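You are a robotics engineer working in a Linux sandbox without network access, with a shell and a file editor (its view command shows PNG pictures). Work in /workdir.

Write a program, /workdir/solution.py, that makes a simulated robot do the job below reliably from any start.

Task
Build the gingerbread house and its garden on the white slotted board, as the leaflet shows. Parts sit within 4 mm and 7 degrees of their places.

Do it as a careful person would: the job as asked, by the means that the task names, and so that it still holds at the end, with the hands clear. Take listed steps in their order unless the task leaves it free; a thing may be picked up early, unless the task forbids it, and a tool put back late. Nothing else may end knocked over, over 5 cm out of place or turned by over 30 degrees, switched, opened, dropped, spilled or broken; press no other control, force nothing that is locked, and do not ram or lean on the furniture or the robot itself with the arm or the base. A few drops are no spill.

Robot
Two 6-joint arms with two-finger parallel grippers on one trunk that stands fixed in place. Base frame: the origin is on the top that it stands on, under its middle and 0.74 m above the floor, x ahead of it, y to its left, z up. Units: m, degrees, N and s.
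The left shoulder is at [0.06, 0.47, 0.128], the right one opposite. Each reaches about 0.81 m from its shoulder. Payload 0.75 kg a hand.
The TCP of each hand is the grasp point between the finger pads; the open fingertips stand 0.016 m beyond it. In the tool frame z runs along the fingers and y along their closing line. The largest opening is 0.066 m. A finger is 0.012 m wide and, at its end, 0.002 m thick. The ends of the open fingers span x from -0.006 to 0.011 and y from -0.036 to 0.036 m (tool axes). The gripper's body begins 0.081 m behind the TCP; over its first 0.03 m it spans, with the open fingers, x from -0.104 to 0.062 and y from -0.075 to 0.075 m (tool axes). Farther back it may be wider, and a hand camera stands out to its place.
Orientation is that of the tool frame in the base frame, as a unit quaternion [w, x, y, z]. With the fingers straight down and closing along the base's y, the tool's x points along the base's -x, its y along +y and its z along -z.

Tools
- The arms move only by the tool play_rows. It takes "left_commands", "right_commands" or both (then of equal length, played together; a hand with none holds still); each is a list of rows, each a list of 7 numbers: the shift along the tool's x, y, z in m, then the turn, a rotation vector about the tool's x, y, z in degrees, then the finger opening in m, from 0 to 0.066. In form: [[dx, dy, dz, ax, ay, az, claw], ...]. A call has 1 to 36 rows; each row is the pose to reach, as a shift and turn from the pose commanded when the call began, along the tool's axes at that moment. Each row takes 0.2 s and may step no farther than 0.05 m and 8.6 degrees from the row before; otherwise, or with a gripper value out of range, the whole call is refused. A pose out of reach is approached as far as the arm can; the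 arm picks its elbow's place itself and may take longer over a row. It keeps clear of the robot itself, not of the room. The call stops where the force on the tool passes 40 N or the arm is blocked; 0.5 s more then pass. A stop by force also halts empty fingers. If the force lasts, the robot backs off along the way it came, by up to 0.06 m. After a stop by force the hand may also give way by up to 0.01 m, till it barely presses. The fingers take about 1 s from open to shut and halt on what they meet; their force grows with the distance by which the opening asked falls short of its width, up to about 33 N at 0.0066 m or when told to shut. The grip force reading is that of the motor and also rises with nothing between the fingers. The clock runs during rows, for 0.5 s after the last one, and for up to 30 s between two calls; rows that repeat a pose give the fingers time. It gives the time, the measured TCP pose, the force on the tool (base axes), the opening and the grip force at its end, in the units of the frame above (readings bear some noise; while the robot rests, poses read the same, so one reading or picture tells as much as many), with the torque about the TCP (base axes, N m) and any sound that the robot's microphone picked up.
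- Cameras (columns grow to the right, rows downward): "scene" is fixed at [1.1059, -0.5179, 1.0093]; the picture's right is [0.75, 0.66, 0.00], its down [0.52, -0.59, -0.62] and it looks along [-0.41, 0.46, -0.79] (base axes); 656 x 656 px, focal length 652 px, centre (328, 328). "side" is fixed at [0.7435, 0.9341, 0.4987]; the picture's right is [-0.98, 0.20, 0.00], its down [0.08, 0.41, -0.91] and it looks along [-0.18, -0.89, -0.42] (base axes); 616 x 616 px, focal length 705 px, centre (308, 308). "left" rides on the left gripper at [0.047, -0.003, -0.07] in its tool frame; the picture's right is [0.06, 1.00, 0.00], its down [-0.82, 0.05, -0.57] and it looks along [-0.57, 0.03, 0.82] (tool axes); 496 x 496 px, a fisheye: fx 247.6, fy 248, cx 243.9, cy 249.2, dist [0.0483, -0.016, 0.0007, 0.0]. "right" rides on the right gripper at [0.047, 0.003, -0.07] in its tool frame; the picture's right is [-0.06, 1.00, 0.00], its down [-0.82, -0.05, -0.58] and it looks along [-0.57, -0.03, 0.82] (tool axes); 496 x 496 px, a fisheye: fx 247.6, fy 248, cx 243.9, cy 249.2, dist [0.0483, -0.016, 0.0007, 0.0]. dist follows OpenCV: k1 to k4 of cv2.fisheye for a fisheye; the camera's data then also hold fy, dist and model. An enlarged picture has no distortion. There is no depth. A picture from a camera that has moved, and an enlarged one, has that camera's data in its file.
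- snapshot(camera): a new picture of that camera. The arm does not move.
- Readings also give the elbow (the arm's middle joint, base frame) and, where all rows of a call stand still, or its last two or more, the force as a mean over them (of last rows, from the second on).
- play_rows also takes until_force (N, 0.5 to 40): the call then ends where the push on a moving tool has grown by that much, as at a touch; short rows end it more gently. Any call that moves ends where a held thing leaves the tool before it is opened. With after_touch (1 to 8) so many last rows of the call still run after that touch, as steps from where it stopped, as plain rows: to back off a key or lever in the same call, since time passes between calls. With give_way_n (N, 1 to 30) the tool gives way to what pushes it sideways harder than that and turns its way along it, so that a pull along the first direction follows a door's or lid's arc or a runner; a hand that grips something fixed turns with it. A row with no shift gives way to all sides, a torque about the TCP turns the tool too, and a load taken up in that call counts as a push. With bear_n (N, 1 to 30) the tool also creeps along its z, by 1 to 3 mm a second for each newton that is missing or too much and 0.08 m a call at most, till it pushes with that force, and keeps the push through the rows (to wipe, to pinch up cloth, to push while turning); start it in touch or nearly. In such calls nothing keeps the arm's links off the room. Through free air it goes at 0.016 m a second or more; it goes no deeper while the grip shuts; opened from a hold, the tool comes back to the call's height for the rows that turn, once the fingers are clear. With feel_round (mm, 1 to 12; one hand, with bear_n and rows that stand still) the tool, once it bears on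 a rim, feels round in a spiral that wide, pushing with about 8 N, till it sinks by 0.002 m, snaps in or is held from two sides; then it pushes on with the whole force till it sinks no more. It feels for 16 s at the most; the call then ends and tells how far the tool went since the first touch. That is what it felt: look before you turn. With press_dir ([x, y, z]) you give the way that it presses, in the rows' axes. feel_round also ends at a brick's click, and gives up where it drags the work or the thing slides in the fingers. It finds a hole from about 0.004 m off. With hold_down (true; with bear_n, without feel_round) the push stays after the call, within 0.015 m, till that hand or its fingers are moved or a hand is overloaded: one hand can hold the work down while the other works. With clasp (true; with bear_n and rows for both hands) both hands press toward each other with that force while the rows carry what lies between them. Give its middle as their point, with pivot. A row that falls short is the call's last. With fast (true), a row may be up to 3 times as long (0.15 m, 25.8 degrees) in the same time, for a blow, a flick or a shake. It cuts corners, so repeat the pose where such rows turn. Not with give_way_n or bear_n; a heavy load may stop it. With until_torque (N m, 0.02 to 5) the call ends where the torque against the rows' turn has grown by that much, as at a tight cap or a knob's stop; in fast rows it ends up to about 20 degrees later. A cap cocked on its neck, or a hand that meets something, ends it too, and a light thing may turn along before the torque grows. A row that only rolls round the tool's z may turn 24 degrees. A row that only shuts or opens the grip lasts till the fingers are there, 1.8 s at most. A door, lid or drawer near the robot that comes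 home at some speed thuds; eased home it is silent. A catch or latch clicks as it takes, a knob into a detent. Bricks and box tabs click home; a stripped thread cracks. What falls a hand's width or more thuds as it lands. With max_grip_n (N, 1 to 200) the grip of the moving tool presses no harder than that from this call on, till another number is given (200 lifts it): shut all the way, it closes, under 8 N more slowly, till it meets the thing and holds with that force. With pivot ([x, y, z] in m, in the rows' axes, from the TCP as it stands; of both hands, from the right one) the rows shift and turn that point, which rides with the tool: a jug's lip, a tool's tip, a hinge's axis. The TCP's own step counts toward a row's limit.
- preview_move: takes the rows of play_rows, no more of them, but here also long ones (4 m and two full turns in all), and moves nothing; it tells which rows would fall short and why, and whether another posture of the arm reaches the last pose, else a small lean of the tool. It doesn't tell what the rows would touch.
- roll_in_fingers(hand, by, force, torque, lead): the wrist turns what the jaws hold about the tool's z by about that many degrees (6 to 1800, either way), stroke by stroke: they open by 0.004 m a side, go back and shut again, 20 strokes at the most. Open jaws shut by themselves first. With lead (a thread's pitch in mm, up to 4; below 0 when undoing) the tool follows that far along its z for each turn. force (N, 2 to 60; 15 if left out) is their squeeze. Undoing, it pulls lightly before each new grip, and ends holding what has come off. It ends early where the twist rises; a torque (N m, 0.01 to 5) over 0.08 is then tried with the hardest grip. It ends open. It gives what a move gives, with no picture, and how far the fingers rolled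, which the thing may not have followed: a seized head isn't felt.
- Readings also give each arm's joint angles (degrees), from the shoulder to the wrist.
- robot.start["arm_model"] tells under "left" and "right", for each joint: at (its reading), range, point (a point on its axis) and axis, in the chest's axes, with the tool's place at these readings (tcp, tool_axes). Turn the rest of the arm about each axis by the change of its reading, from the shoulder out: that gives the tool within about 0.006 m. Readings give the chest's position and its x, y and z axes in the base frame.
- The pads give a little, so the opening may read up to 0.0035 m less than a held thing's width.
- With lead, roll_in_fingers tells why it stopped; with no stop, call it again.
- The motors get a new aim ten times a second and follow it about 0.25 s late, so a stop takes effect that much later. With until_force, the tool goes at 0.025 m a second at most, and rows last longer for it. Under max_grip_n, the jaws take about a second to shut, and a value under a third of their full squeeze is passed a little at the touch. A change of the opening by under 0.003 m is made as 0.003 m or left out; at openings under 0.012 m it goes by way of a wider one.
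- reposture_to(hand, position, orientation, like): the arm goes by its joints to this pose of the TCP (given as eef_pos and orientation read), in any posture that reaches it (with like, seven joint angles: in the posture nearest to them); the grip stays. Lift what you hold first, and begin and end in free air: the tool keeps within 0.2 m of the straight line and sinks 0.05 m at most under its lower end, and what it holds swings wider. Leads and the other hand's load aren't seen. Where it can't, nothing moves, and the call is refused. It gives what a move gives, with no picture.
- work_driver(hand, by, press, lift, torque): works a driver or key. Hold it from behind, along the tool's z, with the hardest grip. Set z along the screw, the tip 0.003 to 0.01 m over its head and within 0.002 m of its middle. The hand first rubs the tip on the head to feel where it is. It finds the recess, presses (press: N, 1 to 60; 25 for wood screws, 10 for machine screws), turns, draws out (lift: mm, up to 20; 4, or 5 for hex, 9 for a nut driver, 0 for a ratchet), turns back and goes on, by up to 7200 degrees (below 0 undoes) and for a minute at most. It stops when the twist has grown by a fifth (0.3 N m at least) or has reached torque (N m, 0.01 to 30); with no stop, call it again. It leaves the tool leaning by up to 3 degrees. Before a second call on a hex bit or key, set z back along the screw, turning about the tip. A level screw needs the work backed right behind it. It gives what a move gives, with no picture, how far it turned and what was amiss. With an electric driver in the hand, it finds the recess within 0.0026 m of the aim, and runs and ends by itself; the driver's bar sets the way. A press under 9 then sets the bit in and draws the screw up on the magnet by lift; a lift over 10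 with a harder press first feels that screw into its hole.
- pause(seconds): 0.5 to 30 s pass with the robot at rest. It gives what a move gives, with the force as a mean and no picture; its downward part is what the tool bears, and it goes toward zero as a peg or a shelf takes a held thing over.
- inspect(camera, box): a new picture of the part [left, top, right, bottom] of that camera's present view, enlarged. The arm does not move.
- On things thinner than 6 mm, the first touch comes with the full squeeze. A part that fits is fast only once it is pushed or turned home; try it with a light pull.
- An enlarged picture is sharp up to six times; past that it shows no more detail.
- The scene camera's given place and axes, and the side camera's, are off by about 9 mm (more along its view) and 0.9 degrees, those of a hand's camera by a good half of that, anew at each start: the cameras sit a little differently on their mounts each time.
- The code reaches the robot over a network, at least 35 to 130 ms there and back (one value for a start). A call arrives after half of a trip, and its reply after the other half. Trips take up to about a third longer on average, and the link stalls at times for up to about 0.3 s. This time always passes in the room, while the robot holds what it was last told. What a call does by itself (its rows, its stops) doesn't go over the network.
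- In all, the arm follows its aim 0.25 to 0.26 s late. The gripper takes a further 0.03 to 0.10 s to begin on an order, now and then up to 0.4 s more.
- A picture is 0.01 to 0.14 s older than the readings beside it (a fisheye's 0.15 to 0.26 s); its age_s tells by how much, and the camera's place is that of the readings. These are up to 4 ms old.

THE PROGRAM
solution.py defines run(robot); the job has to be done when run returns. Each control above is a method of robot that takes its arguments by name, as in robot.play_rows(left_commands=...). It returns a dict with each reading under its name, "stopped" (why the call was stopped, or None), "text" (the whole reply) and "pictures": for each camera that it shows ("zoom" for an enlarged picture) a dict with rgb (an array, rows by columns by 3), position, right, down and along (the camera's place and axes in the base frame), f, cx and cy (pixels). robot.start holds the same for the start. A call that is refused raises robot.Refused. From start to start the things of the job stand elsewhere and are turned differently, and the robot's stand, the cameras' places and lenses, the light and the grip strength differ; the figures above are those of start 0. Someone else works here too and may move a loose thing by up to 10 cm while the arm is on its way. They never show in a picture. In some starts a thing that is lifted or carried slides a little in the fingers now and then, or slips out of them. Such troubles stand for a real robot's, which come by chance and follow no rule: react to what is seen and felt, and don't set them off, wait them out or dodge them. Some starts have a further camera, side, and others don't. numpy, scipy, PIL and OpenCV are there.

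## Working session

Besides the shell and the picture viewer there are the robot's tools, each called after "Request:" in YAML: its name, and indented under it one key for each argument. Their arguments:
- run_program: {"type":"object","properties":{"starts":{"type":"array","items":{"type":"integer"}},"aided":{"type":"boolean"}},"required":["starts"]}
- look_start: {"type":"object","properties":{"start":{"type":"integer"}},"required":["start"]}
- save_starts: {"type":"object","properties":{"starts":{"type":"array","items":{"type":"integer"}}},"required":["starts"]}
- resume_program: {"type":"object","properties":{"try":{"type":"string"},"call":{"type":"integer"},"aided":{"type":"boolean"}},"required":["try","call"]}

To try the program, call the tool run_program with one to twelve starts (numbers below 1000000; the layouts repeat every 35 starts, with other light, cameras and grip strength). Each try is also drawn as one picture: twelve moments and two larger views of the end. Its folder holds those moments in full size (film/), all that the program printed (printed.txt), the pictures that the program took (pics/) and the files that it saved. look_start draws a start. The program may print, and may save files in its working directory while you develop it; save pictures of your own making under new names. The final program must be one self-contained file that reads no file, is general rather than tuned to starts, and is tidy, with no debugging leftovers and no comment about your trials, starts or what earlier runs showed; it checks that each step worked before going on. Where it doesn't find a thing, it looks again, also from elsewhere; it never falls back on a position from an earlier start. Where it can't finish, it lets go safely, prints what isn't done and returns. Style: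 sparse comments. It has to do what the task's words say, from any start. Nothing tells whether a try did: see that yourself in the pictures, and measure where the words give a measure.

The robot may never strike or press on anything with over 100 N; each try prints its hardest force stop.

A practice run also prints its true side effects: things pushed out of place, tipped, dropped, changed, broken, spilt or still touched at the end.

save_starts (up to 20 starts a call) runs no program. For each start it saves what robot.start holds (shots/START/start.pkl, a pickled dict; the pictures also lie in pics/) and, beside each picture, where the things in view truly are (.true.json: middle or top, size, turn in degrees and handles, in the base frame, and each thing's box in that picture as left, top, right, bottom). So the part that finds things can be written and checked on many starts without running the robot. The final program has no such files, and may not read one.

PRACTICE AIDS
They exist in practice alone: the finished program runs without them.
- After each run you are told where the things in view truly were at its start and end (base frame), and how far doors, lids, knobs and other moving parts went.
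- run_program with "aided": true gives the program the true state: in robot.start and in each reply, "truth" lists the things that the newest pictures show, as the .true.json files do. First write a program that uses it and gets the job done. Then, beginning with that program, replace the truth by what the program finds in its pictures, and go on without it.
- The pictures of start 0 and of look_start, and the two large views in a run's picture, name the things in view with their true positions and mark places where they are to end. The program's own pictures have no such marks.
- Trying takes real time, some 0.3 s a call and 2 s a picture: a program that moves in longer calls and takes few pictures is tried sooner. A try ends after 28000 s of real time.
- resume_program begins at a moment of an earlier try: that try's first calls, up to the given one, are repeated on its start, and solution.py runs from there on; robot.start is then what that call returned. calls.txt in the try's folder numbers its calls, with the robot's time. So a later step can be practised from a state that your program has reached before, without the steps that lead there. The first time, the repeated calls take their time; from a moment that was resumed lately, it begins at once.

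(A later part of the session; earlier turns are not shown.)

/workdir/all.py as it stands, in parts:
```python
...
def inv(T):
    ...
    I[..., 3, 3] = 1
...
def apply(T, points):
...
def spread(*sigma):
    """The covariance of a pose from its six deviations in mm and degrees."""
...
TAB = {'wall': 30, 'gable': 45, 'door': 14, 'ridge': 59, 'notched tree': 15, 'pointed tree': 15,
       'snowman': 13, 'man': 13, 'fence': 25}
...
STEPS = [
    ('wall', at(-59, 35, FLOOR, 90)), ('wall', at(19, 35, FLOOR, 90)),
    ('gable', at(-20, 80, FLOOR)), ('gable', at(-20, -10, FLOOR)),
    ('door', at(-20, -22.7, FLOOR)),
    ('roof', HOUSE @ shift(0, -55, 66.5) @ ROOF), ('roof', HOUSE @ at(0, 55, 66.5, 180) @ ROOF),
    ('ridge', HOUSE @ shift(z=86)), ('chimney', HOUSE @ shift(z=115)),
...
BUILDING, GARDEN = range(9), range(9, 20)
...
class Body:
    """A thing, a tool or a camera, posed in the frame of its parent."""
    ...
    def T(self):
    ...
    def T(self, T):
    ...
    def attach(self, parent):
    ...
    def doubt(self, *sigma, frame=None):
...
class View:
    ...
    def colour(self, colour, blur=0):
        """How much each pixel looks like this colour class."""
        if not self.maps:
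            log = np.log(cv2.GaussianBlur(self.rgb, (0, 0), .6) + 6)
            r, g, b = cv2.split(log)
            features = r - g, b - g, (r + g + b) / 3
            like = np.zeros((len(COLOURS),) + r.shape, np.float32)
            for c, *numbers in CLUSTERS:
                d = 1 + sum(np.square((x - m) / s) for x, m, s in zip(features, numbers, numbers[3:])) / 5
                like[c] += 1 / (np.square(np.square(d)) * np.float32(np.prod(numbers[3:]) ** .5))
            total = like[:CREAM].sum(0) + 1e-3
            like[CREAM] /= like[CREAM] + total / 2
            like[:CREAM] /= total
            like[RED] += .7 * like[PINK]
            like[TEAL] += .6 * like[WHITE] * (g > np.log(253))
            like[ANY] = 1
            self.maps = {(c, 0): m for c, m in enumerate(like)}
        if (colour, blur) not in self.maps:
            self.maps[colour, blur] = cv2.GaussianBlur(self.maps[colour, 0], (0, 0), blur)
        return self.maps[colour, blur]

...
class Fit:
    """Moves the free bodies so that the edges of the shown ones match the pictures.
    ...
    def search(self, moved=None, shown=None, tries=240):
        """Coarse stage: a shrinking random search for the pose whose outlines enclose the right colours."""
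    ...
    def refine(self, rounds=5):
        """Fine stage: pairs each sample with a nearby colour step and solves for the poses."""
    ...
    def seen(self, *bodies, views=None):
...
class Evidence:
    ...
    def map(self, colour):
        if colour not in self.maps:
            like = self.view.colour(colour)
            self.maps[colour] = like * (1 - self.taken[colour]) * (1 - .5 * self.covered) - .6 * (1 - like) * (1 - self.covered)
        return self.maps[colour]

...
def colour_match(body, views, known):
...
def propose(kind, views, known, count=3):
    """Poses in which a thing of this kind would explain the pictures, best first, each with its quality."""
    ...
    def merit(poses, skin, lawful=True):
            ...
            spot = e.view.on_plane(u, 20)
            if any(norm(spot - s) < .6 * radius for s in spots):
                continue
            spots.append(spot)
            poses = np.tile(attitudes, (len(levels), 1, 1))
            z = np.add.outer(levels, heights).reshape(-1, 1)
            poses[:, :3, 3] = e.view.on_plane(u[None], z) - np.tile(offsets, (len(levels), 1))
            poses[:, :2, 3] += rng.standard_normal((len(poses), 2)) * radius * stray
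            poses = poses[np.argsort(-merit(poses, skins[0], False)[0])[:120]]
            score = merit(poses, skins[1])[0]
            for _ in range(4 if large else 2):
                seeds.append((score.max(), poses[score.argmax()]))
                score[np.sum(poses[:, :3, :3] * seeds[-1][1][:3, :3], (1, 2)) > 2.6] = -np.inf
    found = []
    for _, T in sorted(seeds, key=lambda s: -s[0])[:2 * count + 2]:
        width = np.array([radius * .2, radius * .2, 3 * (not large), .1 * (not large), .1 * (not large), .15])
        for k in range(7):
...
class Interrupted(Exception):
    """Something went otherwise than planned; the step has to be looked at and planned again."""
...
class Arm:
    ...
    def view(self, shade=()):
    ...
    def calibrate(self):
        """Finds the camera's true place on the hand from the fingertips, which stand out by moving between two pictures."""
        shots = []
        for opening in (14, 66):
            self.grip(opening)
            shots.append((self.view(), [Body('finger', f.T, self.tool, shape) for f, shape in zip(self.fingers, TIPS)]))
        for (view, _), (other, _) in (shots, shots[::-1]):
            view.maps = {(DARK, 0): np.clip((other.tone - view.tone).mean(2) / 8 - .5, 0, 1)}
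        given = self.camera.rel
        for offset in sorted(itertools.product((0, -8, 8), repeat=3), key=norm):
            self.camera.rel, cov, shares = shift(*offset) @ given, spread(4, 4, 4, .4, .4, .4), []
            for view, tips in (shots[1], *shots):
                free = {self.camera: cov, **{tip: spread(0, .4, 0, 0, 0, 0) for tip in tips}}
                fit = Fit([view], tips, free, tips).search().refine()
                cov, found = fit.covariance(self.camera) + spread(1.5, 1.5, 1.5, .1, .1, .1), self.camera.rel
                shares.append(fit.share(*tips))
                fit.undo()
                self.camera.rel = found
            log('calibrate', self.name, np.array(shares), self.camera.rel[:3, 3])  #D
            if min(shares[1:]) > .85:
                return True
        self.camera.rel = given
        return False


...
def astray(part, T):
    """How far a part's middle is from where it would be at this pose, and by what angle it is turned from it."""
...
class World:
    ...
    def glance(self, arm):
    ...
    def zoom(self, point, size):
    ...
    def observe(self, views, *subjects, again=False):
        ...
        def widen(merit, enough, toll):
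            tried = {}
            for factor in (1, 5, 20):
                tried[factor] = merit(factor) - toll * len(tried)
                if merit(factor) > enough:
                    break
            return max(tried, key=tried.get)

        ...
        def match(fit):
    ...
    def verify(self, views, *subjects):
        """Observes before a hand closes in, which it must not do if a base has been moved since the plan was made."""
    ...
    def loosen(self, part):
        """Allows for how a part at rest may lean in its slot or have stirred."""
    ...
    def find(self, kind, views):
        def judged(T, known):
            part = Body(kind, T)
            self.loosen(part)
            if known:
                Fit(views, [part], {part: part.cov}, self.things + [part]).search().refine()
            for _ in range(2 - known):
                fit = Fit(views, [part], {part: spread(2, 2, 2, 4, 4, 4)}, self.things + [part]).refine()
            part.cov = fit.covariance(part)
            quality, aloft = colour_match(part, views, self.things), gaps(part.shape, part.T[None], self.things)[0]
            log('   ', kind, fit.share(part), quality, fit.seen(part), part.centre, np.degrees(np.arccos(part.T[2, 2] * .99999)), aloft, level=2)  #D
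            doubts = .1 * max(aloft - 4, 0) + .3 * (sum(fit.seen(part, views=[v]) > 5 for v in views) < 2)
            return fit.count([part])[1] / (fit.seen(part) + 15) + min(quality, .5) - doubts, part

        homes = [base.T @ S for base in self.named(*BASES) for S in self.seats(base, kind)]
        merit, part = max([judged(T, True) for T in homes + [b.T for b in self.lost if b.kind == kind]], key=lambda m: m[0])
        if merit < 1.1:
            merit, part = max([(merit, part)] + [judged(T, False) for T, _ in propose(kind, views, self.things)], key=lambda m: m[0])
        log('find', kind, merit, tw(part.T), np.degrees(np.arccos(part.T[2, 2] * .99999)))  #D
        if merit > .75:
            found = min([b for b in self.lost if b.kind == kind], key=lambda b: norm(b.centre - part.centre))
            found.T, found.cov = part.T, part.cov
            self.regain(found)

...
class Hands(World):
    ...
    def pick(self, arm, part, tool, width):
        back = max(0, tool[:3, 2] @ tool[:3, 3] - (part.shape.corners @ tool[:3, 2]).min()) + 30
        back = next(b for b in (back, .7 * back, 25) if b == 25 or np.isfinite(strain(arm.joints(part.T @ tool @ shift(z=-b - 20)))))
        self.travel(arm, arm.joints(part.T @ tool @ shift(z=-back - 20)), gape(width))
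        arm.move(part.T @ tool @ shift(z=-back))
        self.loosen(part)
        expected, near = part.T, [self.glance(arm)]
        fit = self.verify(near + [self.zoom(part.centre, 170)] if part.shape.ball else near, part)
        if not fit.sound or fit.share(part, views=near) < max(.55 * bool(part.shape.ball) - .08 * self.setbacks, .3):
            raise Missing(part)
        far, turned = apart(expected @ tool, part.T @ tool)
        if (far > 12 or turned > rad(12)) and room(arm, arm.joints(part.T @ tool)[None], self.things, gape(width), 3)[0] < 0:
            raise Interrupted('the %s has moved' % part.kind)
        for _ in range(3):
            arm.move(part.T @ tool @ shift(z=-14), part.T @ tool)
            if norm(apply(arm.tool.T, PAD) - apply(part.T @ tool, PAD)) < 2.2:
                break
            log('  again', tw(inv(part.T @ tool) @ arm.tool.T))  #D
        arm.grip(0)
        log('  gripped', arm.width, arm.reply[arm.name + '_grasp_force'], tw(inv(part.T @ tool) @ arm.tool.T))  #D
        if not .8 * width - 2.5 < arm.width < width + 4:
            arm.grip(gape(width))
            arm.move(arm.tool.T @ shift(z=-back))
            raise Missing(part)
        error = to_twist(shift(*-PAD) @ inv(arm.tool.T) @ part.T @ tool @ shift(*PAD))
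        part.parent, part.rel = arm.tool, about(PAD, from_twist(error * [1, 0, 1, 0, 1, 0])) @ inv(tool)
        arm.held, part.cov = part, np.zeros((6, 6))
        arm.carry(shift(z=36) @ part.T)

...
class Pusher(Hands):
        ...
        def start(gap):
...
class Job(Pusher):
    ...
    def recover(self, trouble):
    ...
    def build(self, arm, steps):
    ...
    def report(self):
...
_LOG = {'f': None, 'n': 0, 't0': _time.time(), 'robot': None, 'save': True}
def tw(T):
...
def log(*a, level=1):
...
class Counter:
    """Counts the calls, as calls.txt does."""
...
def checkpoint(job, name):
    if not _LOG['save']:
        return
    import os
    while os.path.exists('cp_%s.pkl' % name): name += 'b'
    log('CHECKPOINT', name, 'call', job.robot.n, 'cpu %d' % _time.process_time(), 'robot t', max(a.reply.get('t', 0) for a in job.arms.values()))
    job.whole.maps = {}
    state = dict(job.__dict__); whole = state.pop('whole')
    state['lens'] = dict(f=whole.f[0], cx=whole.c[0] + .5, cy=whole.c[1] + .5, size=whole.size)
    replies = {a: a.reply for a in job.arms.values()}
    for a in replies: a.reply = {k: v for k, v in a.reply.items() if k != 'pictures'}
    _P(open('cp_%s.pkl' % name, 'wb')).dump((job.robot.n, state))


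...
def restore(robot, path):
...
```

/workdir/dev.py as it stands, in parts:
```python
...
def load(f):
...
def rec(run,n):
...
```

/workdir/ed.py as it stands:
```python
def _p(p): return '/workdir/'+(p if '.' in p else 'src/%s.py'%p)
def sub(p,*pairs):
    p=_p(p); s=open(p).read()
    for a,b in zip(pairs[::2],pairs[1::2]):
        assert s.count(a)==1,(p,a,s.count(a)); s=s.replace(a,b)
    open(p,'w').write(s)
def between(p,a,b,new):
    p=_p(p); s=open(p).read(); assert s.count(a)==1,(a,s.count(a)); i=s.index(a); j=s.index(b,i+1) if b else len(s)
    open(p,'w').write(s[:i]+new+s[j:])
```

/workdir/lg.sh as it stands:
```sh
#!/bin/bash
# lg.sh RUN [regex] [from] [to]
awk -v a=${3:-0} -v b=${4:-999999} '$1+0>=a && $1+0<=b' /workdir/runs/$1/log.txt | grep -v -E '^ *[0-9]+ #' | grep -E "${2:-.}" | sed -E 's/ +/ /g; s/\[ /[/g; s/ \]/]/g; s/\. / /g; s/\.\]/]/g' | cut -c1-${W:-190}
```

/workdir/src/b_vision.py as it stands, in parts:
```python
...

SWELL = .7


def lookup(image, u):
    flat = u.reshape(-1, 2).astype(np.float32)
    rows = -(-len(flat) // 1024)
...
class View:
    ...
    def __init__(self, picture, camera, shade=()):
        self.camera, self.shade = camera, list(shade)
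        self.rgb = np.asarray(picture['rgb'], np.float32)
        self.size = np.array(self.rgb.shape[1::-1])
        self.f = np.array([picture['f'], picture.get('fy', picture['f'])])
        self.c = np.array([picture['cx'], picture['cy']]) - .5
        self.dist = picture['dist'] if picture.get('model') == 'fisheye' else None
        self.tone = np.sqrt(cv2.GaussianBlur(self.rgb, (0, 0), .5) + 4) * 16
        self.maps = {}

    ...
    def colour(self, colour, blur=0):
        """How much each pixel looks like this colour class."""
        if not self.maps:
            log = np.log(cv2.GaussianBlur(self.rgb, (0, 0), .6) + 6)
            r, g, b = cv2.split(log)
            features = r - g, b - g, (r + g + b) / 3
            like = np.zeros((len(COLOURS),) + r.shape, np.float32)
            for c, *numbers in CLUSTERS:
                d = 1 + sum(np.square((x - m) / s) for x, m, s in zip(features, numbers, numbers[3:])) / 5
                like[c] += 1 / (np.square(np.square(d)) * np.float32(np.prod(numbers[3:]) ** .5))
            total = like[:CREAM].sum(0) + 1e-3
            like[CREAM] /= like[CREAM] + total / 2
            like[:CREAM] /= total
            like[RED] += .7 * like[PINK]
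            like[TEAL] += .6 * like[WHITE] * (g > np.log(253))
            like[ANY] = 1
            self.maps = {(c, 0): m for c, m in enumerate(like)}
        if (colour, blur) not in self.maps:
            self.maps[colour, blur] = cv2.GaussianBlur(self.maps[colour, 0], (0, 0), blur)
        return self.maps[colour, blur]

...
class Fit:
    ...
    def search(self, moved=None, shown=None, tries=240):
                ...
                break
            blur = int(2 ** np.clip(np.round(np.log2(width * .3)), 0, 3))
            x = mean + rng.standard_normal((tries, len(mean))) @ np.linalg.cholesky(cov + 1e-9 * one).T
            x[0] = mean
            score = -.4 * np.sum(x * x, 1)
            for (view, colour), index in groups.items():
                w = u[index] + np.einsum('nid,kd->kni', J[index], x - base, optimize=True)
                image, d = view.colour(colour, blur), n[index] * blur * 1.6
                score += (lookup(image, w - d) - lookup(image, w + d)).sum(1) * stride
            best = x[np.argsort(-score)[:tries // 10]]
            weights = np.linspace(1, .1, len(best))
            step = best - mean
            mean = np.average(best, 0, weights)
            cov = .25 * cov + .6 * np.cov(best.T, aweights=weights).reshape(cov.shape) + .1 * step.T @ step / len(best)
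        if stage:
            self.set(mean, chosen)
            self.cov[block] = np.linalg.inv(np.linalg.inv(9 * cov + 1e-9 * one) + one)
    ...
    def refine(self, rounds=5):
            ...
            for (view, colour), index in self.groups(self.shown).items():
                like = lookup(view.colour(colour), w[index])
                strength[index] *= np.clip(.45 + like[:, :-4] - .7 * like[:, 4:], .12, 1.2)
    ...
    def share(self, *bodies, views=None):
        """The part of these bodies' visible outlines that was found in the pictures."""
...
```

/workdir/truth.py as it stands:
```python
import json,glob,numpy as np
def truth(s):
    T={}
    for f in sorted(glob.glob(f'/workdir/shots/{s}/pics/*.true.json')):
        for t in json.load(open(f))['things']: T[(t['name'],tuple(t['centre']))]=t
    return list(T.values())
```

```bash
cd /workdir && cat > p.py <<'E'
from ed import *
# memory
sub('b_vision',"""

SWELL = .7

""","""SWELL = .7
# Colour maps are kept as bytes, in which this stands for a sure match.
SURE = np.float32(144)

""")
sub('b_vision',"self.rgb = np.asarray(picture['rgb'], np.float32)","self.rgb = np.asarray(picture['rgb'], np.uint8)")
sub('b_vision',"np.sqrt(cv2.GaussianBlur(self.rgb, (0, 0), .5) + 4) * 16","np.sqrt(cv2.GaussianBlur(np.float32(self.rgb), (0, 0), .5) + 4) * 16")
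sub('b_vision',"log = np.log(cv2.GaussianBlur(self.rgb, (0, 0), .6) + 6)\n            r, g, b = cv2.split(log)","r, g, b = cv2.split(np.log(cv2.GaussianBlur(np.float32(self.rgb), (0, 0), .6) + 6))")
sub('b_vision',"self.maps = {(c, 0): m for c, m in enumerate(like)}","self.maps = {(c, 0): np.uint8(m * SURE + .5) for c, m in enumerate(like)}")
sub('b_vision',"score += (lookup(image, w - d) - lookup(image, w + d)).sum(1) * stride","score += (lookup(image, w - d) / SURE - lookup(image, w + d) / SURE).sum(1) * stride")
sub('b_vision',"like = lookup(view.colour(colour), w[index])","like = lookup(view.colour(colour), w[index]) / SURE")
sub('c_find',"""            like = self.view.colour(colour)
            self.maps[colour] = like * (1 - self.taken[colour]) * (1 - .5 * self.covered) - .6 * (1 - like) * (1 - self.covered)""",
"""            like, covered = self.view.colour(colour) / SURE, np.float32(self.covered)
            self.maps[colour] = like * (1 - self.taken[colour]) * (1 - .5 * covered) - .6 * (1 - like) * (1 - covered)""")
sub('c_find',"""            poses = poses[np.argsort(-merit(poses, skins[0], False)[0])[:120]]""",
"""            rough = np.concatenate([merit(some, skins[0], False)[0] for some in np.array_split(poses, len(poses) // 200 + 1)])
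            poses = poses[np.argsort(-rough)[:120]]""")
sub('d_arm',"np.clip((other.tone - view.tone).mean(2) / 8 - .5, 0, 1)}","np.uint8(SURE * np.clip((other.tone - view.tone).mean(2) / 8 - .5, 0, 1))}")
# picking
sub('f_world',"if merit(factor) > enough:","if merit(factor) > enough + .2 * (factor > 1):")
sub('g_hands',"""        expected, near = part.T, [self.glance(arm)]
        fit = self.verify(near + [self.zoom(part.centre, 170)] if part.shape.ball else near, part)
        if not fit.sound or fit.share(part, views=near) < max(.55 * bool(part.shape.ball) - .08 * self.setbacks, .3):""",
"""        expected, near, loose = part.T, [self.glance(arm)], part.kind not in TAB
        fit = self.verify(near + [self.zoom(part.centre, 170)] if loose else near, part)
        if not fit.sound or fit.share(part, views=near) < max(.55 * loose - .08 * self.setbacks, .3):""")
sub('g_hands',"if not .8 * width - 2.5 < arm.width < width + 4:","if not width - 4 - bool(part.shape.ball) < arm.width < width + 4:")
E
python3 p.py && sed -n 1,22p src/b_vision.py && python3 t60.py && sed -i "s/'cpu %d' % _time.process_time(),/'cpu %d' % _time.process_time(), 'mem', [l.split()[1] for l in open('\/proc\/self\/status') if l.startswith(('VmHWM', 'VmRSS'))],/" src/z_debug.txt && grep -n "VmHWM" src/z_debug.txt
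```

```text
# ---------------------------------------------------------------- vision

# Colour clusters: class, then mean and spread of log(R/G), log(B/G) and log brightness.
CLUSTERS = [
    (TEAL, -.26, -.24, 4.8, .06, .06, .4), (TEAL, -.25, -.3, 3.8, .09, .1, .45),
    (WHITE, .02, -.19, 5.35, .04, .08, .17), (WHITE, .07, -.31, 4.8, .045, .09, .4),
    (GINGER, .6, -1.17, 3.35, .09, .22, .3), (GINGER, .53, -.97, 4.4, .09, .19, .33), (GINGER, .44, -.75, 4.1, .08, .13, .55),
    (GREEN, -.38, -1.13, 3.5, .17, .24, .45), (GREEN, -.58, -1.0, 4.3, .14, .2, .4), (GREEN, -.18, -.75, 4.0, .11, .17, .55),
    (RED, .9, -.72, 3.4, .11, .14, .5), (RED, 1.22, -.62, 4.15, .17, .18, .5),
    (PINK, .5, -.15, 5.15, .13, .06, .17), (PINK, .75, -.35, 4.5, .1, .14, .33), (BLUE, -.45, .17, 4.4, .18, .12, .5),
    (DARK, .4, -.55, 2.65, .18, .2, .3), (DARK, .1, -.28, 3.1, .12, .15, .5),
    (WOOD, .23, -.45, 4.75, .05, .07, .3), (WOOD, .21, -.52, 4.0, .07, .11, .4), (CREAM, .13, -.41, 4.85, .055, .05, .35)]
SWELL = .7
# Colour maps are kept as bytes, in which this stands for a sure match.
SURE = np.float32(144)


def lookup(image, u):
    flat = u.reshape(-1, 2).astype(np.float32)
    rows = -(-len(flat) // 1024)
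py ['11024', '11024', '3340']
imports ['46544', '46544', '19012']
dev ['89496', '89496', '44572']
3 [array([496, 496]), array([496, 496]), array([656, 656])]
rec ['113680', '113468', '65996']
(15077411, 20219534)
(17788021, 38208489)
(20496234, 40916702)
(25232031, 60951059)
colour ['154864', '136524', '88344']
(25483661, 29132540)
(25730804, 29382315)
(26161499, 29663747)
shaded ['154864', '137044', '88352']
blue lollipop ['154864', '154464', '104092']
(26234555, 58425619)
roof ['154864', '154464', '104092']
(26286419, 54081997)
chimney ['154864', '154464', '104092']
(26326126, 54126424)
board ['154864', '154468', '104096']
(26384883, 54801976)
house rack ['164592', '164592', '114220']
(26462022, 64774888)
leaflet ['164592', '164592', '114220']
(26519427, 53521153)
```

```bash
cd /workdir && cat > p.py <<'E'
from ed import *
sub('b_vision',"""# Colour maps are kept as bytes, in which this stands for a sure match.
SURE = np.float32(144)
""","")
sub('b_vision',"np.uint8(m * SURE + .5)","np.uint8(255 * m + .5)")
sub('b_vision','"""How much each pixel looks like this colour class."""','"""How much each pixel looks like this colour class, from 0 to 255."""')
sub('b_vision',"score += (lookup(image, w - d) / SURE - lookup(image, w + d) / SURE).sum(1) * stride","score += (lookup(image, w - d) / 255 - lookup(image, w + d) / 255).sum(1) * stride")
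sub('b_vision',"w[index]) / SURE","w[index]) / 255")
sub('c_find',"self.view.colour(colour) / SURE, np.float32(self.covered)","np.float32(self.view.colour(colour)) / 255, np.float32(self.covered)")
sub('d_arm',"np.uint8(SURE * np.clip","np.uint8(255 * np.clip")
E
python3 p.py && grep -n SURE src/*.py; cat > t62.py <<'E'
from dev import *
import time
def test(run,n,cut=None):
    V,B,A,d=rec(run,n)
    board=[b for b in B if b.kind=='board'][0]
    roofs=[b for b in B if b.kind=='roof']
    seats=[board.T@S for k,S in STEPS if k=='roof']
    bad=[r for r in roofs if min(astray(r,S)[0] for S in seats)>4]
    B=[b for b in B if b not in bad]
    seat=max(seats,key=lambda S:min(astray(r,S)[0] for r in B if r.kind=='roof'))
    print(run,n,len(V),[r.centre for r in bad])
    for s,a in ((2,3),(6,6),(10,10),(14,14)):
        t=time.time()
        p=Body('roof',seat); p.doubt(s,s,s/2,a/2,a/2,a)
        fit=Fit(V,[p],{p:p.cov},B+[p]).search().refine()
        fit2=Fit(V,[p],{p:spread(3,3,3,4,4,4)},B+[p]).search().refine()
        print(s,a,'%.2f %.2f'%(fit.share(p),fit2.share(p)),fit2.seen(p),tw(inv(seat)@p.T),apply(p.T,(0,0,11.7)),'%.2f'%colour_match(p,V,B),'%.1f s'%(time.time()-t))
    return V,B,seat
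if __name__=='__main__':
    for n in (47,53,61): test('032_start243',n)
E
python3 t62.py; grep -n "seek\|find roof" runs/032_start243/log.txt | cut -c1-130 | sed -n 5,60p
```

```text
032_start243 47 2 [array([375.42, -79.15, 112.24])]
2 3 0.45 0.45 350.0 [-6.  -2.9 -0.2  0.2  0.5 -9.6] [368.01 -82.73 100.03] 0.09 0.3 s
6 6 0.67 0.69 325.0 [-25.1  -7.9  -2.7   0.2   3.  -16.4] [365.16 -64.2   94.8 ] 0.20 0.1 s
10 10 0.58 0.58 377.0 [-8.6 11.   4.5  0.1 -2.6 -0.8] [375.55 -79.17 112.52] 0.15 0.2 s
14 14 0.57 0.58 377.0 [-8.6 11.   4.5  0.1 -2.6 -0.8] [375.56 -79.18 112.52] 0.15 0.2 s
032_start243 53 1 [array([371.35, -75.12, 110.77])]
2 3 0.23 0.35 163.0 [-7.6 -6.5 -5.9  1.2  2.7 -0. ] [368.69 -81.99  93.22] -0.03 0.2 s
6 6 0.36 0.38 167.0 [-16.6   0.8   7.   -1.5   1.7 -14.8] [366.12 -72.91 108.06] -0.03 0.1 s
10 10 0.91 0.91 170.0 [-22.1  -3.7  -1.   -0.1   3.  -15. ] [367.32 -67.57  98.81] -0.04 0.1 s
14 14 0.92 0.91 170.0 [-22.1  -3.7  -1.   -0.1   2.9 -15. ] [367.3  -67.56  98.83] -0.04 0.1 s
032_start243 61 3 []
2 3 0.42 0.43 228.0 [-4.4  4.6 -1.5  2.7 -0.1 -2.4] [374.15 -84.19 103.48] 0.05 0.5 s
6 6 0.43 0.43 230.0 [-4.6  4.9 -1.4  2.8 -0.  -2.6] [374.33 -84.06 103.68] 0.05 0.2 s
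10 10 0.77 0.77 214.0 [-19.5  -5.5  -1.8  -0.4   3.8 -19.6] [366.58 -70.17  97.06] 0.13 0.2 s
14 14 0.77 0.77 214.0 [-19.5  -5.5  -1.8  -0.4   3.8 -19.6] [366.6  -70.19  97.1 ] 0.13 0.2 s
188: 747    seek [644.31 335.51  16.2 ] [] rec 19
533:1383  find roof 0.49 [380.5 -82.7  93.3  32.8 -32.8 -83.6] 42.16
534:1383    seek [371.35 -75.12 110.77] ['roof'] rec 61
552:1404  find roof 0.33 [378.4 -75.7 100.9 -23.1 -31.7  87.3] 35.40
553:1404    seek [ 421.41 -606.58   16.27] ['roof'] rec 64
572:1420  find roof 0.45 [381.2 -83.3  93.7  35.3 -33.1 -85.9] 43.69
573:1420    seek [371.35 -75.12 110.77] ['roof'] rec 67
583:1434  find roof 0.55 [383.5 -82.3 103.7 -34.3 -29.1  87.5] 40.47
584:1434    seek [371.35 -75.12 110.77] ['roof'] rec 69
594:1457  find roof 0.47 [383.9 -74.1 104.  -33.9 -29.4  87.2] 40.44
595:1457    seek [371.35 -75.12 110.77] ['roof'] rec 71
605:1487  find roof 0.45 [373.8 -84.1  87.8  38.9 -25.4 -98.1] 40.69
606:1487    seek [371.35 -75.12 110.77] ['roof'] rec 73
620:1514  find roof 0.07 [379.  -88.6  91.5  29.6 -32.6 -84.5] 39.89
621:1515    seek [497.26 464.61  13.75] ['roof'] rec 76
638:1534  find roof 0.23 [379.2 -75.  101.7 -28.6 -34.1  86.3] 40.18
639:1534    seek [ 471.93 -385.84    9.75] ['roof'] rec 79
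656:1554  find roof 0.44 [381.7 -17.5  21.4   5.3  13.3  80.5] 13.17
657:1554    seek [ 429.35 -121.62   12.75] ['roof'] rec 82
684:1609  find roof 0.65 [384.3 -68.1  53.7 142.5 106.   -6.6] 175.19
685:1609    seek [371.35 -75.12 110.77] ['roof'] rec 90
703:1637  find roof 0.33 [378.7 -75.3 100.9 -23.1 -32.3  87. ] 35.82
704:1637    seek [ 420.41 -609.15   18.13] ['roof'] rec 93
723:1660  find roof 0.59 [ 385.6  -69.6   49.1 -144.3 -104.9   16.2] 169.57
724:1660    seek [371.35 -75.12 110.77] ['roof'] rec 96
734:1678  find roof 0.51 [375.8 -84.1  91.2  34.7 -28.9 -92.6] 40.10
735:1678    seek [371.35 -75.12 110.77] ['roof'] rec 98
745:1703  find roof 0.55 [ 384.1  -64.9   49.6 -103.9  126.6   10. ] 162.67
746:1703    seek [371.35 -75.12 110.77] ['roof'] rec 100
756:1729  find roof 0.49 [380.7 -74.9  99.2 -31.9 -30.3  84.8] 39.86
757:1729    seek [371.35 -75.12 110.77] ['roof'] rec 102
771:1748  find roof -0.07 [377.9 -89.   92.6  28.7 -33.3 -84.6] 39.90
772:1748    seek [497.18 464.59  13.75] ['roof'] rec 105
789:1770  find roof 0.21 [376.4 -88.4  92.5  33.2 -26.6 -83.1] 38.76
790:1770    seek [ 472.09 -385.77    9.75] ['roof'] rec 108
807:1793  find roof 0.55 [388.8  -8.1  44.2 134.3  96.7 -42.5] 149.77
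808:1793    seek [ 429.41 -121.53   12.75] ['roof'] rec 111
835:1849  find roof 0.45 [380.4 -82.9  93.1  34.4 -32.6 -85.2] 42.86
836:1849    seek [371.35 -75.12 110.77] ['roof'] rec 119
854:1873  find roof 0.31 [378.6 -75.8 100.8 -23.8 -31.9  87.8] 35.88
855:1873    seek [ 420.9  -606.9    16.53] ['roof'] rec 122
874:1896  find roof 0.51 [380.8 -84.3  93.5  34.4 -32.  -86.8] 42.39
875:1896    seek [371.35 -75.12 110.77] ['roof'] rec 125
885:1913  find roof 0.54 [381.8 -76.4 100.6 -26.2 -35.4  76.3] 40.69
886:1913    seek [371.35 -75.12 110.77] ['roof'] rec 127
896:1935  find roof 0.46 [381.8 -74.5 100.6 -32.8 -30.3  85.5] 40.39
897:1935    seek [371.35 -75.12 110.77] ['roof'] rec 129
907:1970  find roof 0.44 [381.1 -75.7  99.6 -27.9 -33.6  79.2] 40.06
908:1970    seek [371.35 -75.12 110.77] ['roof'] rec 131
922:1998  find roof 0.00 [378.2 -88.9  91.9  28.6 -33.7 -83.5] 40.20
923:1998    seek [497.13 464.49  13.75] ['roof'] rec 134
940:2019  find roof 0.47 [376.8 -89.1  92.5  32.9 -26.8 -83.1] 38.62
941:2019    seek [ 472.16 -385.77    9.75] ['roof'] rec 137
958:2049  find roof 0.47 [ 381.4  -83.7   46.3   86.8 -111.7  -44.4] 133.23
959:2049    seek [ 429.43 -121.61   12.75] ['roof'] rec 140
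986:2130  find roof 0.41 [381.3 -85.3  94.   35.3 -30.9 -82. ] 42.77
```

```bash
cd /workdir && cat > p.py <<'E'
from ed import *
sub('f_world',"""        def judged(T, known):
            part = Body(kind, T)
            self.loosen(part)
""","""        def judged(T, known, width=0):
            part = Body(kind, T)
            self.loosen(part)
            part.doubt(*width * np.array([1, 1, .5, .5, .5, 1]))
""")
sub('f_world',"""        merit, part = max([judged(T, True) for T in homes + [b.T for b in self.lost if b.kind == kind]], key=lambda m: m[0])
        if merit < 1.1:
            merit, part = max([(merit, part)] + [judged(T, False) for T, _ in propose(kind, views, self.things)], key=lambda m: m[0])
""","""        last = [b.T for b in self.lost if b.kind == kind]
        trials = [judged(T, True) for T in homes + last]
        if max(merit for merit, _ in trials) < 1.1:
            trials += [judged(T, True, width) for T in last for width in (7, 12)]
            trials += [judged(T, False) for T, _ in propose(kind, views, self.things)]
        merit, part = max(trials, key=lambda trial: trial[0])
""")
E
python3 p.py; cat x8.py x7.py; cat build.py; cat > t63.py <<'E'
from dev import *
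import dev
class W(World):
    def __init__(s): pass
for n in (61,67,69,71,73,90):
    V,B,A,d=rec('032_start243',n)
    w=W(); w.things=B
    for b,p in zip(B,d['parents']):
        if p>=0: b.attach(B[p])
    T=[T for k,T in pickle.load(open('runs/032_start243/rec053.pkl','rb'))['things'] if k=='roof']
    T=min(T,key=lambda T:T[0,3])
    w.lost=[Body('roof',T)]
    dev.log=lambda *a,level=1:level==1 and print(*a)
    w.find('roof',V); print(n,len(w.lost))
E
python3 t63.py
```

```text
RESUME = '/workdir/runs/030_start223/cp_step12.pkl'
_LOG.update(limit=1, row=1, budget=6000)


def run(robot):
    try:
        robot = Counter(robot)
        job = restore(robot, RESUME)
        arm = job.arms['left']
        part = job.named('blue lollipop')[0]
        c = apply(part.T, part.shape.ball[0])
        def shot(tag):
            log('SHOT', tag, arm.width, apply(inv(arm.tool.T), apply(part.T, part.shape.ball[0])), 'rec', record(job, [job.glance(arm), job.zoom(c, 150)]))
        move, grip = arm.move, arm.grip
        def mv(*poses, **k):
            for T in poses:
                move(T, **k); shot('move')
        def gr(o, **k):
            if o == 0:
                grip(26); shot('26')
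            grip(o, **k); shot('grip')
        arm.move, arm.grip = mv, gr
        job.setbacks = 0
        job.fetch(arm, part, job.named('board')[0], STEPS[13][1][None])
    except Exception:
        log(traceback.format_exc()); print(traceback.format_exc()[-200:])
RESUME = '/workdir/runs/027_start220/cp_step8.pkl'
_LOG.update(limit=5, row=5, budget=6000)


def run(robot):
    try:
        robot = Counter(robot)
        job = restore(robot, RESUME)
        job.unseen = []
        arm = job.arms['right']
        job.persist(job.inspect, arm)
        for d in (3, -3):
            for roof, seat in job.crept(-1):
                job.persist(job.centre_roof, roof, seat @ shift(d))
        job.persist(job.inspect, arm)
        job.persist(job.inspect, arm)
        job.report()
    except Exception:
        log(traceback.format_exc()); print(traceback.format_exc()[-200:])
"""build.py [final | tail.py]: writes solution.py"""
import glob,sys,re
src=''.join(open(f).read() for f in sorted(glob.glob('/workdir/src/[a-y]_*.py')))
if sys.argv[1:]==['final']:
    src=''.join(l[4:-5]+'\n' if l.endswith('  #I\n') else l for l in src.splitlines(True) if not l.rstrip().endswith('#D'))
else:
    src+=open('/workdir/src/z_debug.txt').read()
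    for f in sys.argv[1:]: src+='\n\n'+open(f).read()
compile(src,'solution.py','exec')
open('/workdir/solution.py','w').write(src)
print(len(src.splitlines()),'lines')
find roof 0.8753012523472884 [373.6 -69.2  88.3 -20.5 -36.8  71.1] 39.36492735188174
61 0
find roof 0.8679591208707965 [373.5 -69.   88.3 -20.5 -36.8  71.1] 39.30462826438793
67 0
find roof 0.896110158253611 [374.1 -68.8  88.  -21.4 -37.7  70.5] 40.47820134812015
69 0
find roof 0.9271394904262953 [374.  -68.9  88.  -21.5 -37.6  70.8] 40.47838771794732
71 0
find roof 0.887626564993603 [374.  -68.9  88.1 -21.4 -37.5  70.9] 40.36314981957511
73 0
find roof 0.9008179327055962 [373.6 -69.2  88.6 -20.3 -36.6  71.3] 39.060735875287726
90 0
```

```bash
cd /workdir && cat > x9.py <<'E'
_LOG.update(limit=6, row=4, budget=6000)


def run(robot):
    try:
        t = robot.start['t']
        robot = Counter(robot)
        job = restore(robot, '/workdir/runs/032_start243/cp_%s.pkl' % ('step5' if t < 690 else 'trouble254'))
        arm = job.arms['right']
        if t > 690:
            job.recover(Interrupted('x'))
        job.build(arm, BUILDING if t > 690 else range(7))
        job.report()
    except Exception:
        log(traceback.format_exc()); print(traceback.format_exc()[-200:])
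E
python3 build.py x9.py
```

```text
2639 lines
```

Request:
resume_program:
  try: "032_start243"
  call: 233

```text
start 243: the program ran to its end; ended at 734 s after 34 calls; force stops 0; side effects: none; picture: runs/033_start243/film.png
truly, at the start (base frame, m): slotted house board middle [0.516, 0.064, 0.01], turned 3.0 degrees; gingerbread wall middle [0.475, -0.364, 0.041], turned 88.0 degrees; gingerbread wall middle [0.423, -0.185, 0.041], turned 88.0 degrees; gingerbread gable middle [0.481, -0.221, 0.056], turned 88.0 degrees; gingerbread gable middle [0.417, -0.328, 0.056], turned 88.0 degrees; chocolate door biscuit middle [0.532, -0.39, 0.034], turned 88.0 degrees; gingerbread roof middle [0.637, -0.367, 0.026], turned -2.0 degrees; gingerbread roof middle [0.646, -0.15, 0.026], turned -121.0 degrees; gingerbread ridge middle [0.54, -0.213, 0.026], turned 88.0 degrees; gingerbread chimney middle [0.535, -0.325, 0.031], turned 88.0 degrees; notched tree biscuit middle [0.45, 0.303, 0.047], turned 81.0 degrees; pointed tree biscuit middle [0.466, 0.411, 0.047], turned 81.0 degrees; gingerbread man middle [0.565, 0.341, 0.038], turned 81.0 degrees; snowman biscuit middle [0.576, 0.42, 0.037], turned 81.0 degrees; gingerbread fence middle [0.606, 0.252, 0.027], turned 81.0 degrees; gingerbread fence middle [0.618, 0.333, 0.027], turned 81.0 degrees
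truly, at the end (base frame, m): slotted house board middle [0.437, -0.133, 0.01], turned 2.0 degrees; gingerbread wall middle [0.377, -0.1, 0.042], turned 92.0 degrees; gingerbread wall middle [0.454, -0.097, 0.042], turned -88.0 degrees; gingerbread gable middle [0.414, -0.054, 0.057], turned -178.0 degrees; gingerbread gable middle [0.418, -0.144, 0.057], turned -178.0 degrees; chocolate door biscuit middle [0.418, -0.156, 0.035], turned 2.0 degrees; gingerbread roof middle [0.453, -0.097, 0.102], turned 92.0 degrees; gingerbread roof middle [0.378, -0.099, 0.102], turned 92.0 degrees; gingerbread ridge middle [0.498, -0.332, 0.026], turned 91.0 degrees; gingerbread chimney middle [0.501, -0.443, 0.031], turned 91.0 degrees; notched tree biscuit middle [0.418, 0.406, 0.047], turned 86.0 degrees; pointed tree biscuit middle [0.426, 0.515, 0.047], turned 86.0 degrees; gingerbread man middle [0.53, 0.453, 0.038], turned 86.0 degrees; snowman biscuit middle [0.536, 0.532, 0.037], turned 85.0 degrees; gingerbread fence middle [0.577, 0.366, 0.027], turned 86.0 degrees; gingerbread fence middle [0.584, 0.448, 0.027], turned 85.0 degrees
Not done: ridge, chimney, notched tree, pointed tree, snowman, man, blue lollipop, red lollipop, green lollipop, fence, fence, fence, fence, putting the garden rack back, putting the house rack back, putting the board back
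```

Request:
resume_program:
  try: "032_start243"
  call: 254

```text
start 243: the program ran to its end; ended at 939 s after 114 calls; force stops 0; side effects: none; picture: runs/034_start243/film.png
truly, at the start (base frame, m): slotted house board middle [0.516, 0.064, 0.01], turned 3.0 degrees; gingerbread wall middle [0.475, -0.364, 0.041], turned 88.0 degrees; gingerbread wall middle [0.423, -0.185, 0.041], turned 88.0 degrees; gingerbread gable middle [0.481, -0.221, 0.056], turned 88.0 degrees; gingerbread gable middle [0.417, -0.328, 0.056], turned 88.0 degrees; chocolate door biscuit middle [0.532, -0.39, 0.034], turned 88.0 degrees; gingerbread roof middle [0.637, -0.367, 0.026], turned -2.0 degrees; gingerbread roof middle [0.646, -0.15, 0.026], turned -121.0 degrees; gingerbread ridge middle [0.54, -0.213, 0.026], turned 88.0 degrees; gingerbread chimney middle [0.535, -0.325, 0.031], turned 88.0 degrees; notched tree biscuit middle [0.45, 0.303, 0.047], turned 81.0 degrees; pointed tree biscuit middle [0.466, 0.411, 0.047], turned 81.0 degrees; gingerbread man middle [0.565, 0.341, 0.038], turned 81.0 degrees; snowman biscuit middle [0.576, 0.42, 0.037], turned 81.0 degrees; gingerbread fence middle [0.606, 0.252, 0.027], turned 81.0 degrees; gingerbread fence middle [0.618, 0.333, 0.027], turned 81.0 degrees
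truly, at the end (base frame, m): slotted house board middle [0.437, -0.133, 0.01], turned 2.0 degrees; gingerbread wall middle [0.454, -0.097, 0.042], turned -88.0 degrees; gingerbread gable middle [0.414, -0.053, 0.057], turned -178.0 degrees; gingerbread gable middle [0.418, -0.143, 0.057], turned -178.0 degrees; chocolate door biscuit middle [0.418, -0.156, 0.035], turned 2.0 degrees; gingerbread roof middle [0.453, -0.096, 0.102], turned 92.0 degrees; gingerbread roof middle [0.378, -0.099, 0.102], turned 92.0 degrees; gingerbread ridge middle [0.416, -0.098, 0.113], turned -88.0 degrees; gingerbread chimney middle [0.416, -0.098, 0.138], turned 93.0 degrees; notched tree biscuit middle [0.418, 0.406, 0.047], turned 86.0 degrees; pointed tree biscuit middle [0.426, 0.515, 0.047], turned 86.0 degrees; gingerbread man middle [0.53, 0.453, 0.038], turned 86.0 degrees; snowman biscuit middle [0.536, 0.532, 0.037], turned 85.0 degrees; gingerbread fence middle [0.577, 0.366, 0.027], turned 86.0 degrees; gingerbread fence middle [0.584, 0.448, 0.027], turned 85.0 degrees; gingerbread fence middle [0.59, 0.53, 0.027], turned 85.0 degrees
Not done: notched tree, pointed tree, snowman, man, blue lollipop, red lollipop, green lollipop, fence, fence, fence, fence, putting the garden rack back, putting the house rack back, putting the board back
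```

```bash
cd /workdir && W=200 ./lg.sh 033_start243 'observe|gripped|RESULT|laid|TROUBLE|CHECKP' | head -20; echo; W=200 ./lg.sh 034_start243 'roof|gripped|RESULT|laid|TROUBLE|CHECKP|RIDGE|ROOFS' | head -50; S=480 python3 endv.py 032_start235 032_start236 032_start239 032_start240 032_start276 032_start280 032_start246 032_start258 032_start266
```

```text
 656 CHECKPOINT bench_right call 233 cpu 1 mem ['101108', '101108'] robot t 667.00
 674 observe hs share 0.91 784 ground 0.85 wider 1 20 3 | roof 0.93/346 [23.5 11.3 0.4 -0.2 0 7] rec 1
 687 gripped 19.10 33.00 [-0.2 -0.4 -0.3 0 -0.1 -0.4]
 723 observe hs share 0.77 1414 | roof 0.69/375 [-0.5 -0.3 -0 -1.1 0.1 -1.4] rec 2
 731 laid [1.9 0.1 0.3 -0.4 -0.5 0.2] [0.9, 2.0, 5.8]
 742 laid [1.2 -0.2 0.4 -0.4 -0.4 0.2] [1.0, 0.5, 5.6]
 754 observe hs share 0.80 1702 | roof 0.78/406 [-0.5 -0.6 -1 -0.3 0.5 -0.3] rec 3
 754 RESULT roof [1.4 -0.8 -0.7 -0.6 -0 -0.2] 0
 754 CHECKPOINT step6 call 257 cpu 8 mem ['186512', '161468'] robot t 715.50
 759 observe h share 0.87 974 rec 4
 765 observe h share 0.91 1039 rec 5
 773 observe s share 0.81 1239 rec 6
 779 observe shhsss share 0.90 7980 rec 7
 781 observe shhsss share 0.90 7981 | chimney 0.83/91 [-1.7 0.6 -0.3 0.7 -1.2 0.5] rec 8
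 792 observe hhs share 0.88 3035 | roof 0.81/418 [0.5 0.7 -0.3 0.1 -0.3 0] | roof 0.71/396 [-1.9 0.7 -0.4 0.6 0.2 -0.5] rec 9

 121 observe ssss share 0.89 5995 | roof 0.58/257 [-5.9 -2.5 -2.8 -5.8 -1.8 3.6] rec 4
 121 audit roof 0.19 260.00 0.63 0.16
 163 find roof 0.95 [378.3 -87.8 93.9 31.2 -30 -84.3] 39.26
 350 CHECKPOINT bench_right call 305 cpu 36 mem ['205496', '184724'] robot t 837.60
 369 observe hhs share 0.81 2382 | roof 0.80/369 [-0.9 0.7 -0.7 0.8 -0.1 -0.1] rec 32
 369 CHECKPOINT step6 call 310 cpu 38 mem ['205496', '184744'] robot t 845.80
 386 gripped 6.60 32.50 [0.7 0.9 1.5 -0.2 0.2 -0.1]
 477 RESULT ridge [0.5 0.4 -1.2 0.2 -0.3 -0.2] 0
 492 RIDGE (348, array([0 , -0.7, 0])) (146, array([-1.8, 2.7, 3.8])) (87, array([1.8, 2.7, 3.8])) (130, array([1.2, 2.7, -3.9])) (63, array([-2.3, 2.6, -3.9]))
 492 CHECKPOINT step7 call 339 cpu 43 mem ['205496', '184788'] robot t 893.00
 511 gripped 21.80 33.00 [-0.1 0.1 -0.1 -0.1 0.1 -0.1]
 563 RESULT chimney [-0.2 0.1 -1 -0.1 0 0.2] 0
 563 CHECKPOINT step8 call 358 cpu 46 mem ['205496', '184804'] robot t 923.90
 598 observe hhs share 0.85 3018 ground 0.83 wider 1 1 3 | roof 0.69/377 [0.9 0.8 -0.3 0.3 -0.2 0] | roof 0.50/282 [-0.7 0.6 -0.1 0.8 0.3 -0.2] rec 46
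 598 ROOFS [array([0.9, 0.8, -0.3]), array([-0.7, 0.6, -0.1])]
```

View /workdir/v/a.png

```text
read_image /workdir/v/a.png failed: ret.returncode=1, ret.stderr=b'convert: the picture is 1440x4320 pixels; each side may be at most 4096\n'
```

```bash
cd /workdir && W=170 ./lg.sh 034_start243 . 100 372; S=400 python3 endv.py 032_start235 032_start236 032_start239 032_start240 032_start276; cat endv.py
```

```text
 109 observe s share 0.80 1253 rec 1
 115 observe ssss share 0.87 6016 rec 2
 119 observe ssss share 0.87 6014 ground 0.83 wider 1 1 3 | wall 0.24/14 [-0.2 -0.1 0 -3.6 -0.2 0.2] rec 3
 120 audit wall 0.30 17.00 0.24 -0.02
 121 observe ssss share 0.89 5995 | roof 0.58/257 [-5.9 -2.5 -2.8 -5.8 -1.8 3.6] rec 4
 121 audit roof 0.19 260.00 0.63 0.16
 123 observe ssss share 0.90 5895 | chimney 0.83/78 [-1.6 0.8 0.1 0.7 -1 0.4] rec 5
 123 audit chimney 0.30 78.00 0.90 0.48
 149 observe h share 0.81 1015 rec 6
 156 observe h share 0.86 791 rec 7
 161 find wall 0.54 [371 -89.4 5.2 -9.7 -5.1 90.9] 9.84
 163 find roof 0.95 [378.3 -87.8 93.9 31.2 -30 -84.3] 39.26
 163 seek [369.19 -88.86 42] ['wall'] rec 8
 184 glimpse wall 0.40 [391.31 -612.98 8.07]
 190 observe h share 0.86 315 rec 9
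 200 observe h share 0.99 290 rec 10
 204 find wall -0.24 [404.5 -611.6 4.9 3.8 -23.3 -115.9] 19.71
 204 seek [391.31 -612.98 8.07] ['wall'] rec 11
 211 glimpse wall 0.52 [427.32 -596.96 38.26]
 211 glimpse wall 0.16 [398.3 -609.46 37.41]
 220 observe h share 0.85 1039 rec 12
 226 observe h share 0.90 822 rec 13
 228 find wall -0.19 [369.8 -88.7 6.1 -4 -4.5 92.2] 5.36
 228 seek [369.19 -88.86 42] ['wall'] rec 14
 236 observe h share 0.84 948 rec 15
 238 find wall 0.03 [366.3 -90.9 6 -0.8 -2.1 92.3] 2.08
 238 seek [369.19 -88.86 42] ['wall'] rec 16
 252 observe h share 0.87 789 rec 17
 254 find wall 0.04 [367.6 -90.7 6.1 -0.6 -2.3 94] 2.12
 254 seek [369.19 -88.86 42] ['wall'] rec 18
 265 observe h share 0.83 650 rec 19
 270 find wall 0.45 [363.5 -105.3 18.5 -2 2.7 -86.4] 3.09
 270 seek [369.19 -88.86 42] ['wall'] rec 20
 289 observe h share 0.92 587 rec 21
 296 observe h share 0.86 820 rec 22
 298 find wall -0.07 [811.9 137 7.3 88 31.6 32.4] 91.80
 298 seek [497.44 464.6 13.75] ['wall'] rec 23
 308 observe h share 0.95 905 rec 24
 315 observe h share 0.91 746 rec 25
 318 find wall -0.24 [404.6 -649.1 5.2 -1.6 -7 -28.9] 7.06
 318 seek [471.98 -386.05 9.75] ['wall'] rec 26
 330 observe h share 0.88 990 rec 27
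 337 observe h share 0.89 988 rec 28
 339 find wall -0.13 [369.3 -88.2 5.9 0.2 -0.7 92.2] 0.66
 339 seek [429.41 -121.84 12.75] ['wall'] rec 29
 350 CHECKPOINT bench_right call 305 cpu 36 mem ['205496', '184724'] robot t 837.60
 361 observe h share 0.84 1011 rec 30
 366 observe h share 0.81 614 rec 31
 369 observe hhs share 0.81 2382 | roof 0.80/369 [-0.9 0.7 -0.7 0.8 -0.1 -0.1] rec 32
 369 CHECKPOINT step6 call 310 cpu 38 mem ['205496', '184744'] robot t 845.80
 369 FETCH ridge 2.18 inf [18 0 36] tilt 0.00
# endv.py RUN... : the last hand views and board zoom of each run, cropped round the board
from dev import *
ims=[]; S=int(os.environ.get('S',400))
for run in sys.argv[1:]:
    n=max(int(f[-7:-4]) for f in glob.glob(f'runs/{run}/rec*.pkl'))
    for m in range(n,n-12,-1):
        V,B,A,d=rec(run,m)
        if len(V)>=5: break
    c=apply([b for b in B if b.kind=='board'][0].T,(0,-10,40))
    for v in [v for v in V if v.dist is not None][:2]+[V[-1]]:
        u=v.project(c); h=330/2*v.f[0]/norm(c-v.camera.T[:3,3]); k=S/2/h
        M=np.array([[k,0,S/2-k*u[0]],[0,k,S/2-k*u[1]]]); im=cv2.warpAffine(v.rgb[...,::-1].astype(np.uint8),M,(S,S),flags=cv2.INTER_CUBIC)
        cv2.putText(im,run[-3:],(6,24),0,.8,(0,255,255),2); ims.append(im)
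cv2.imwrite('v/a.png',np.vstack([np.hstack(ims[i:i+3]) for i in range(0,len(ims),3)]))
```

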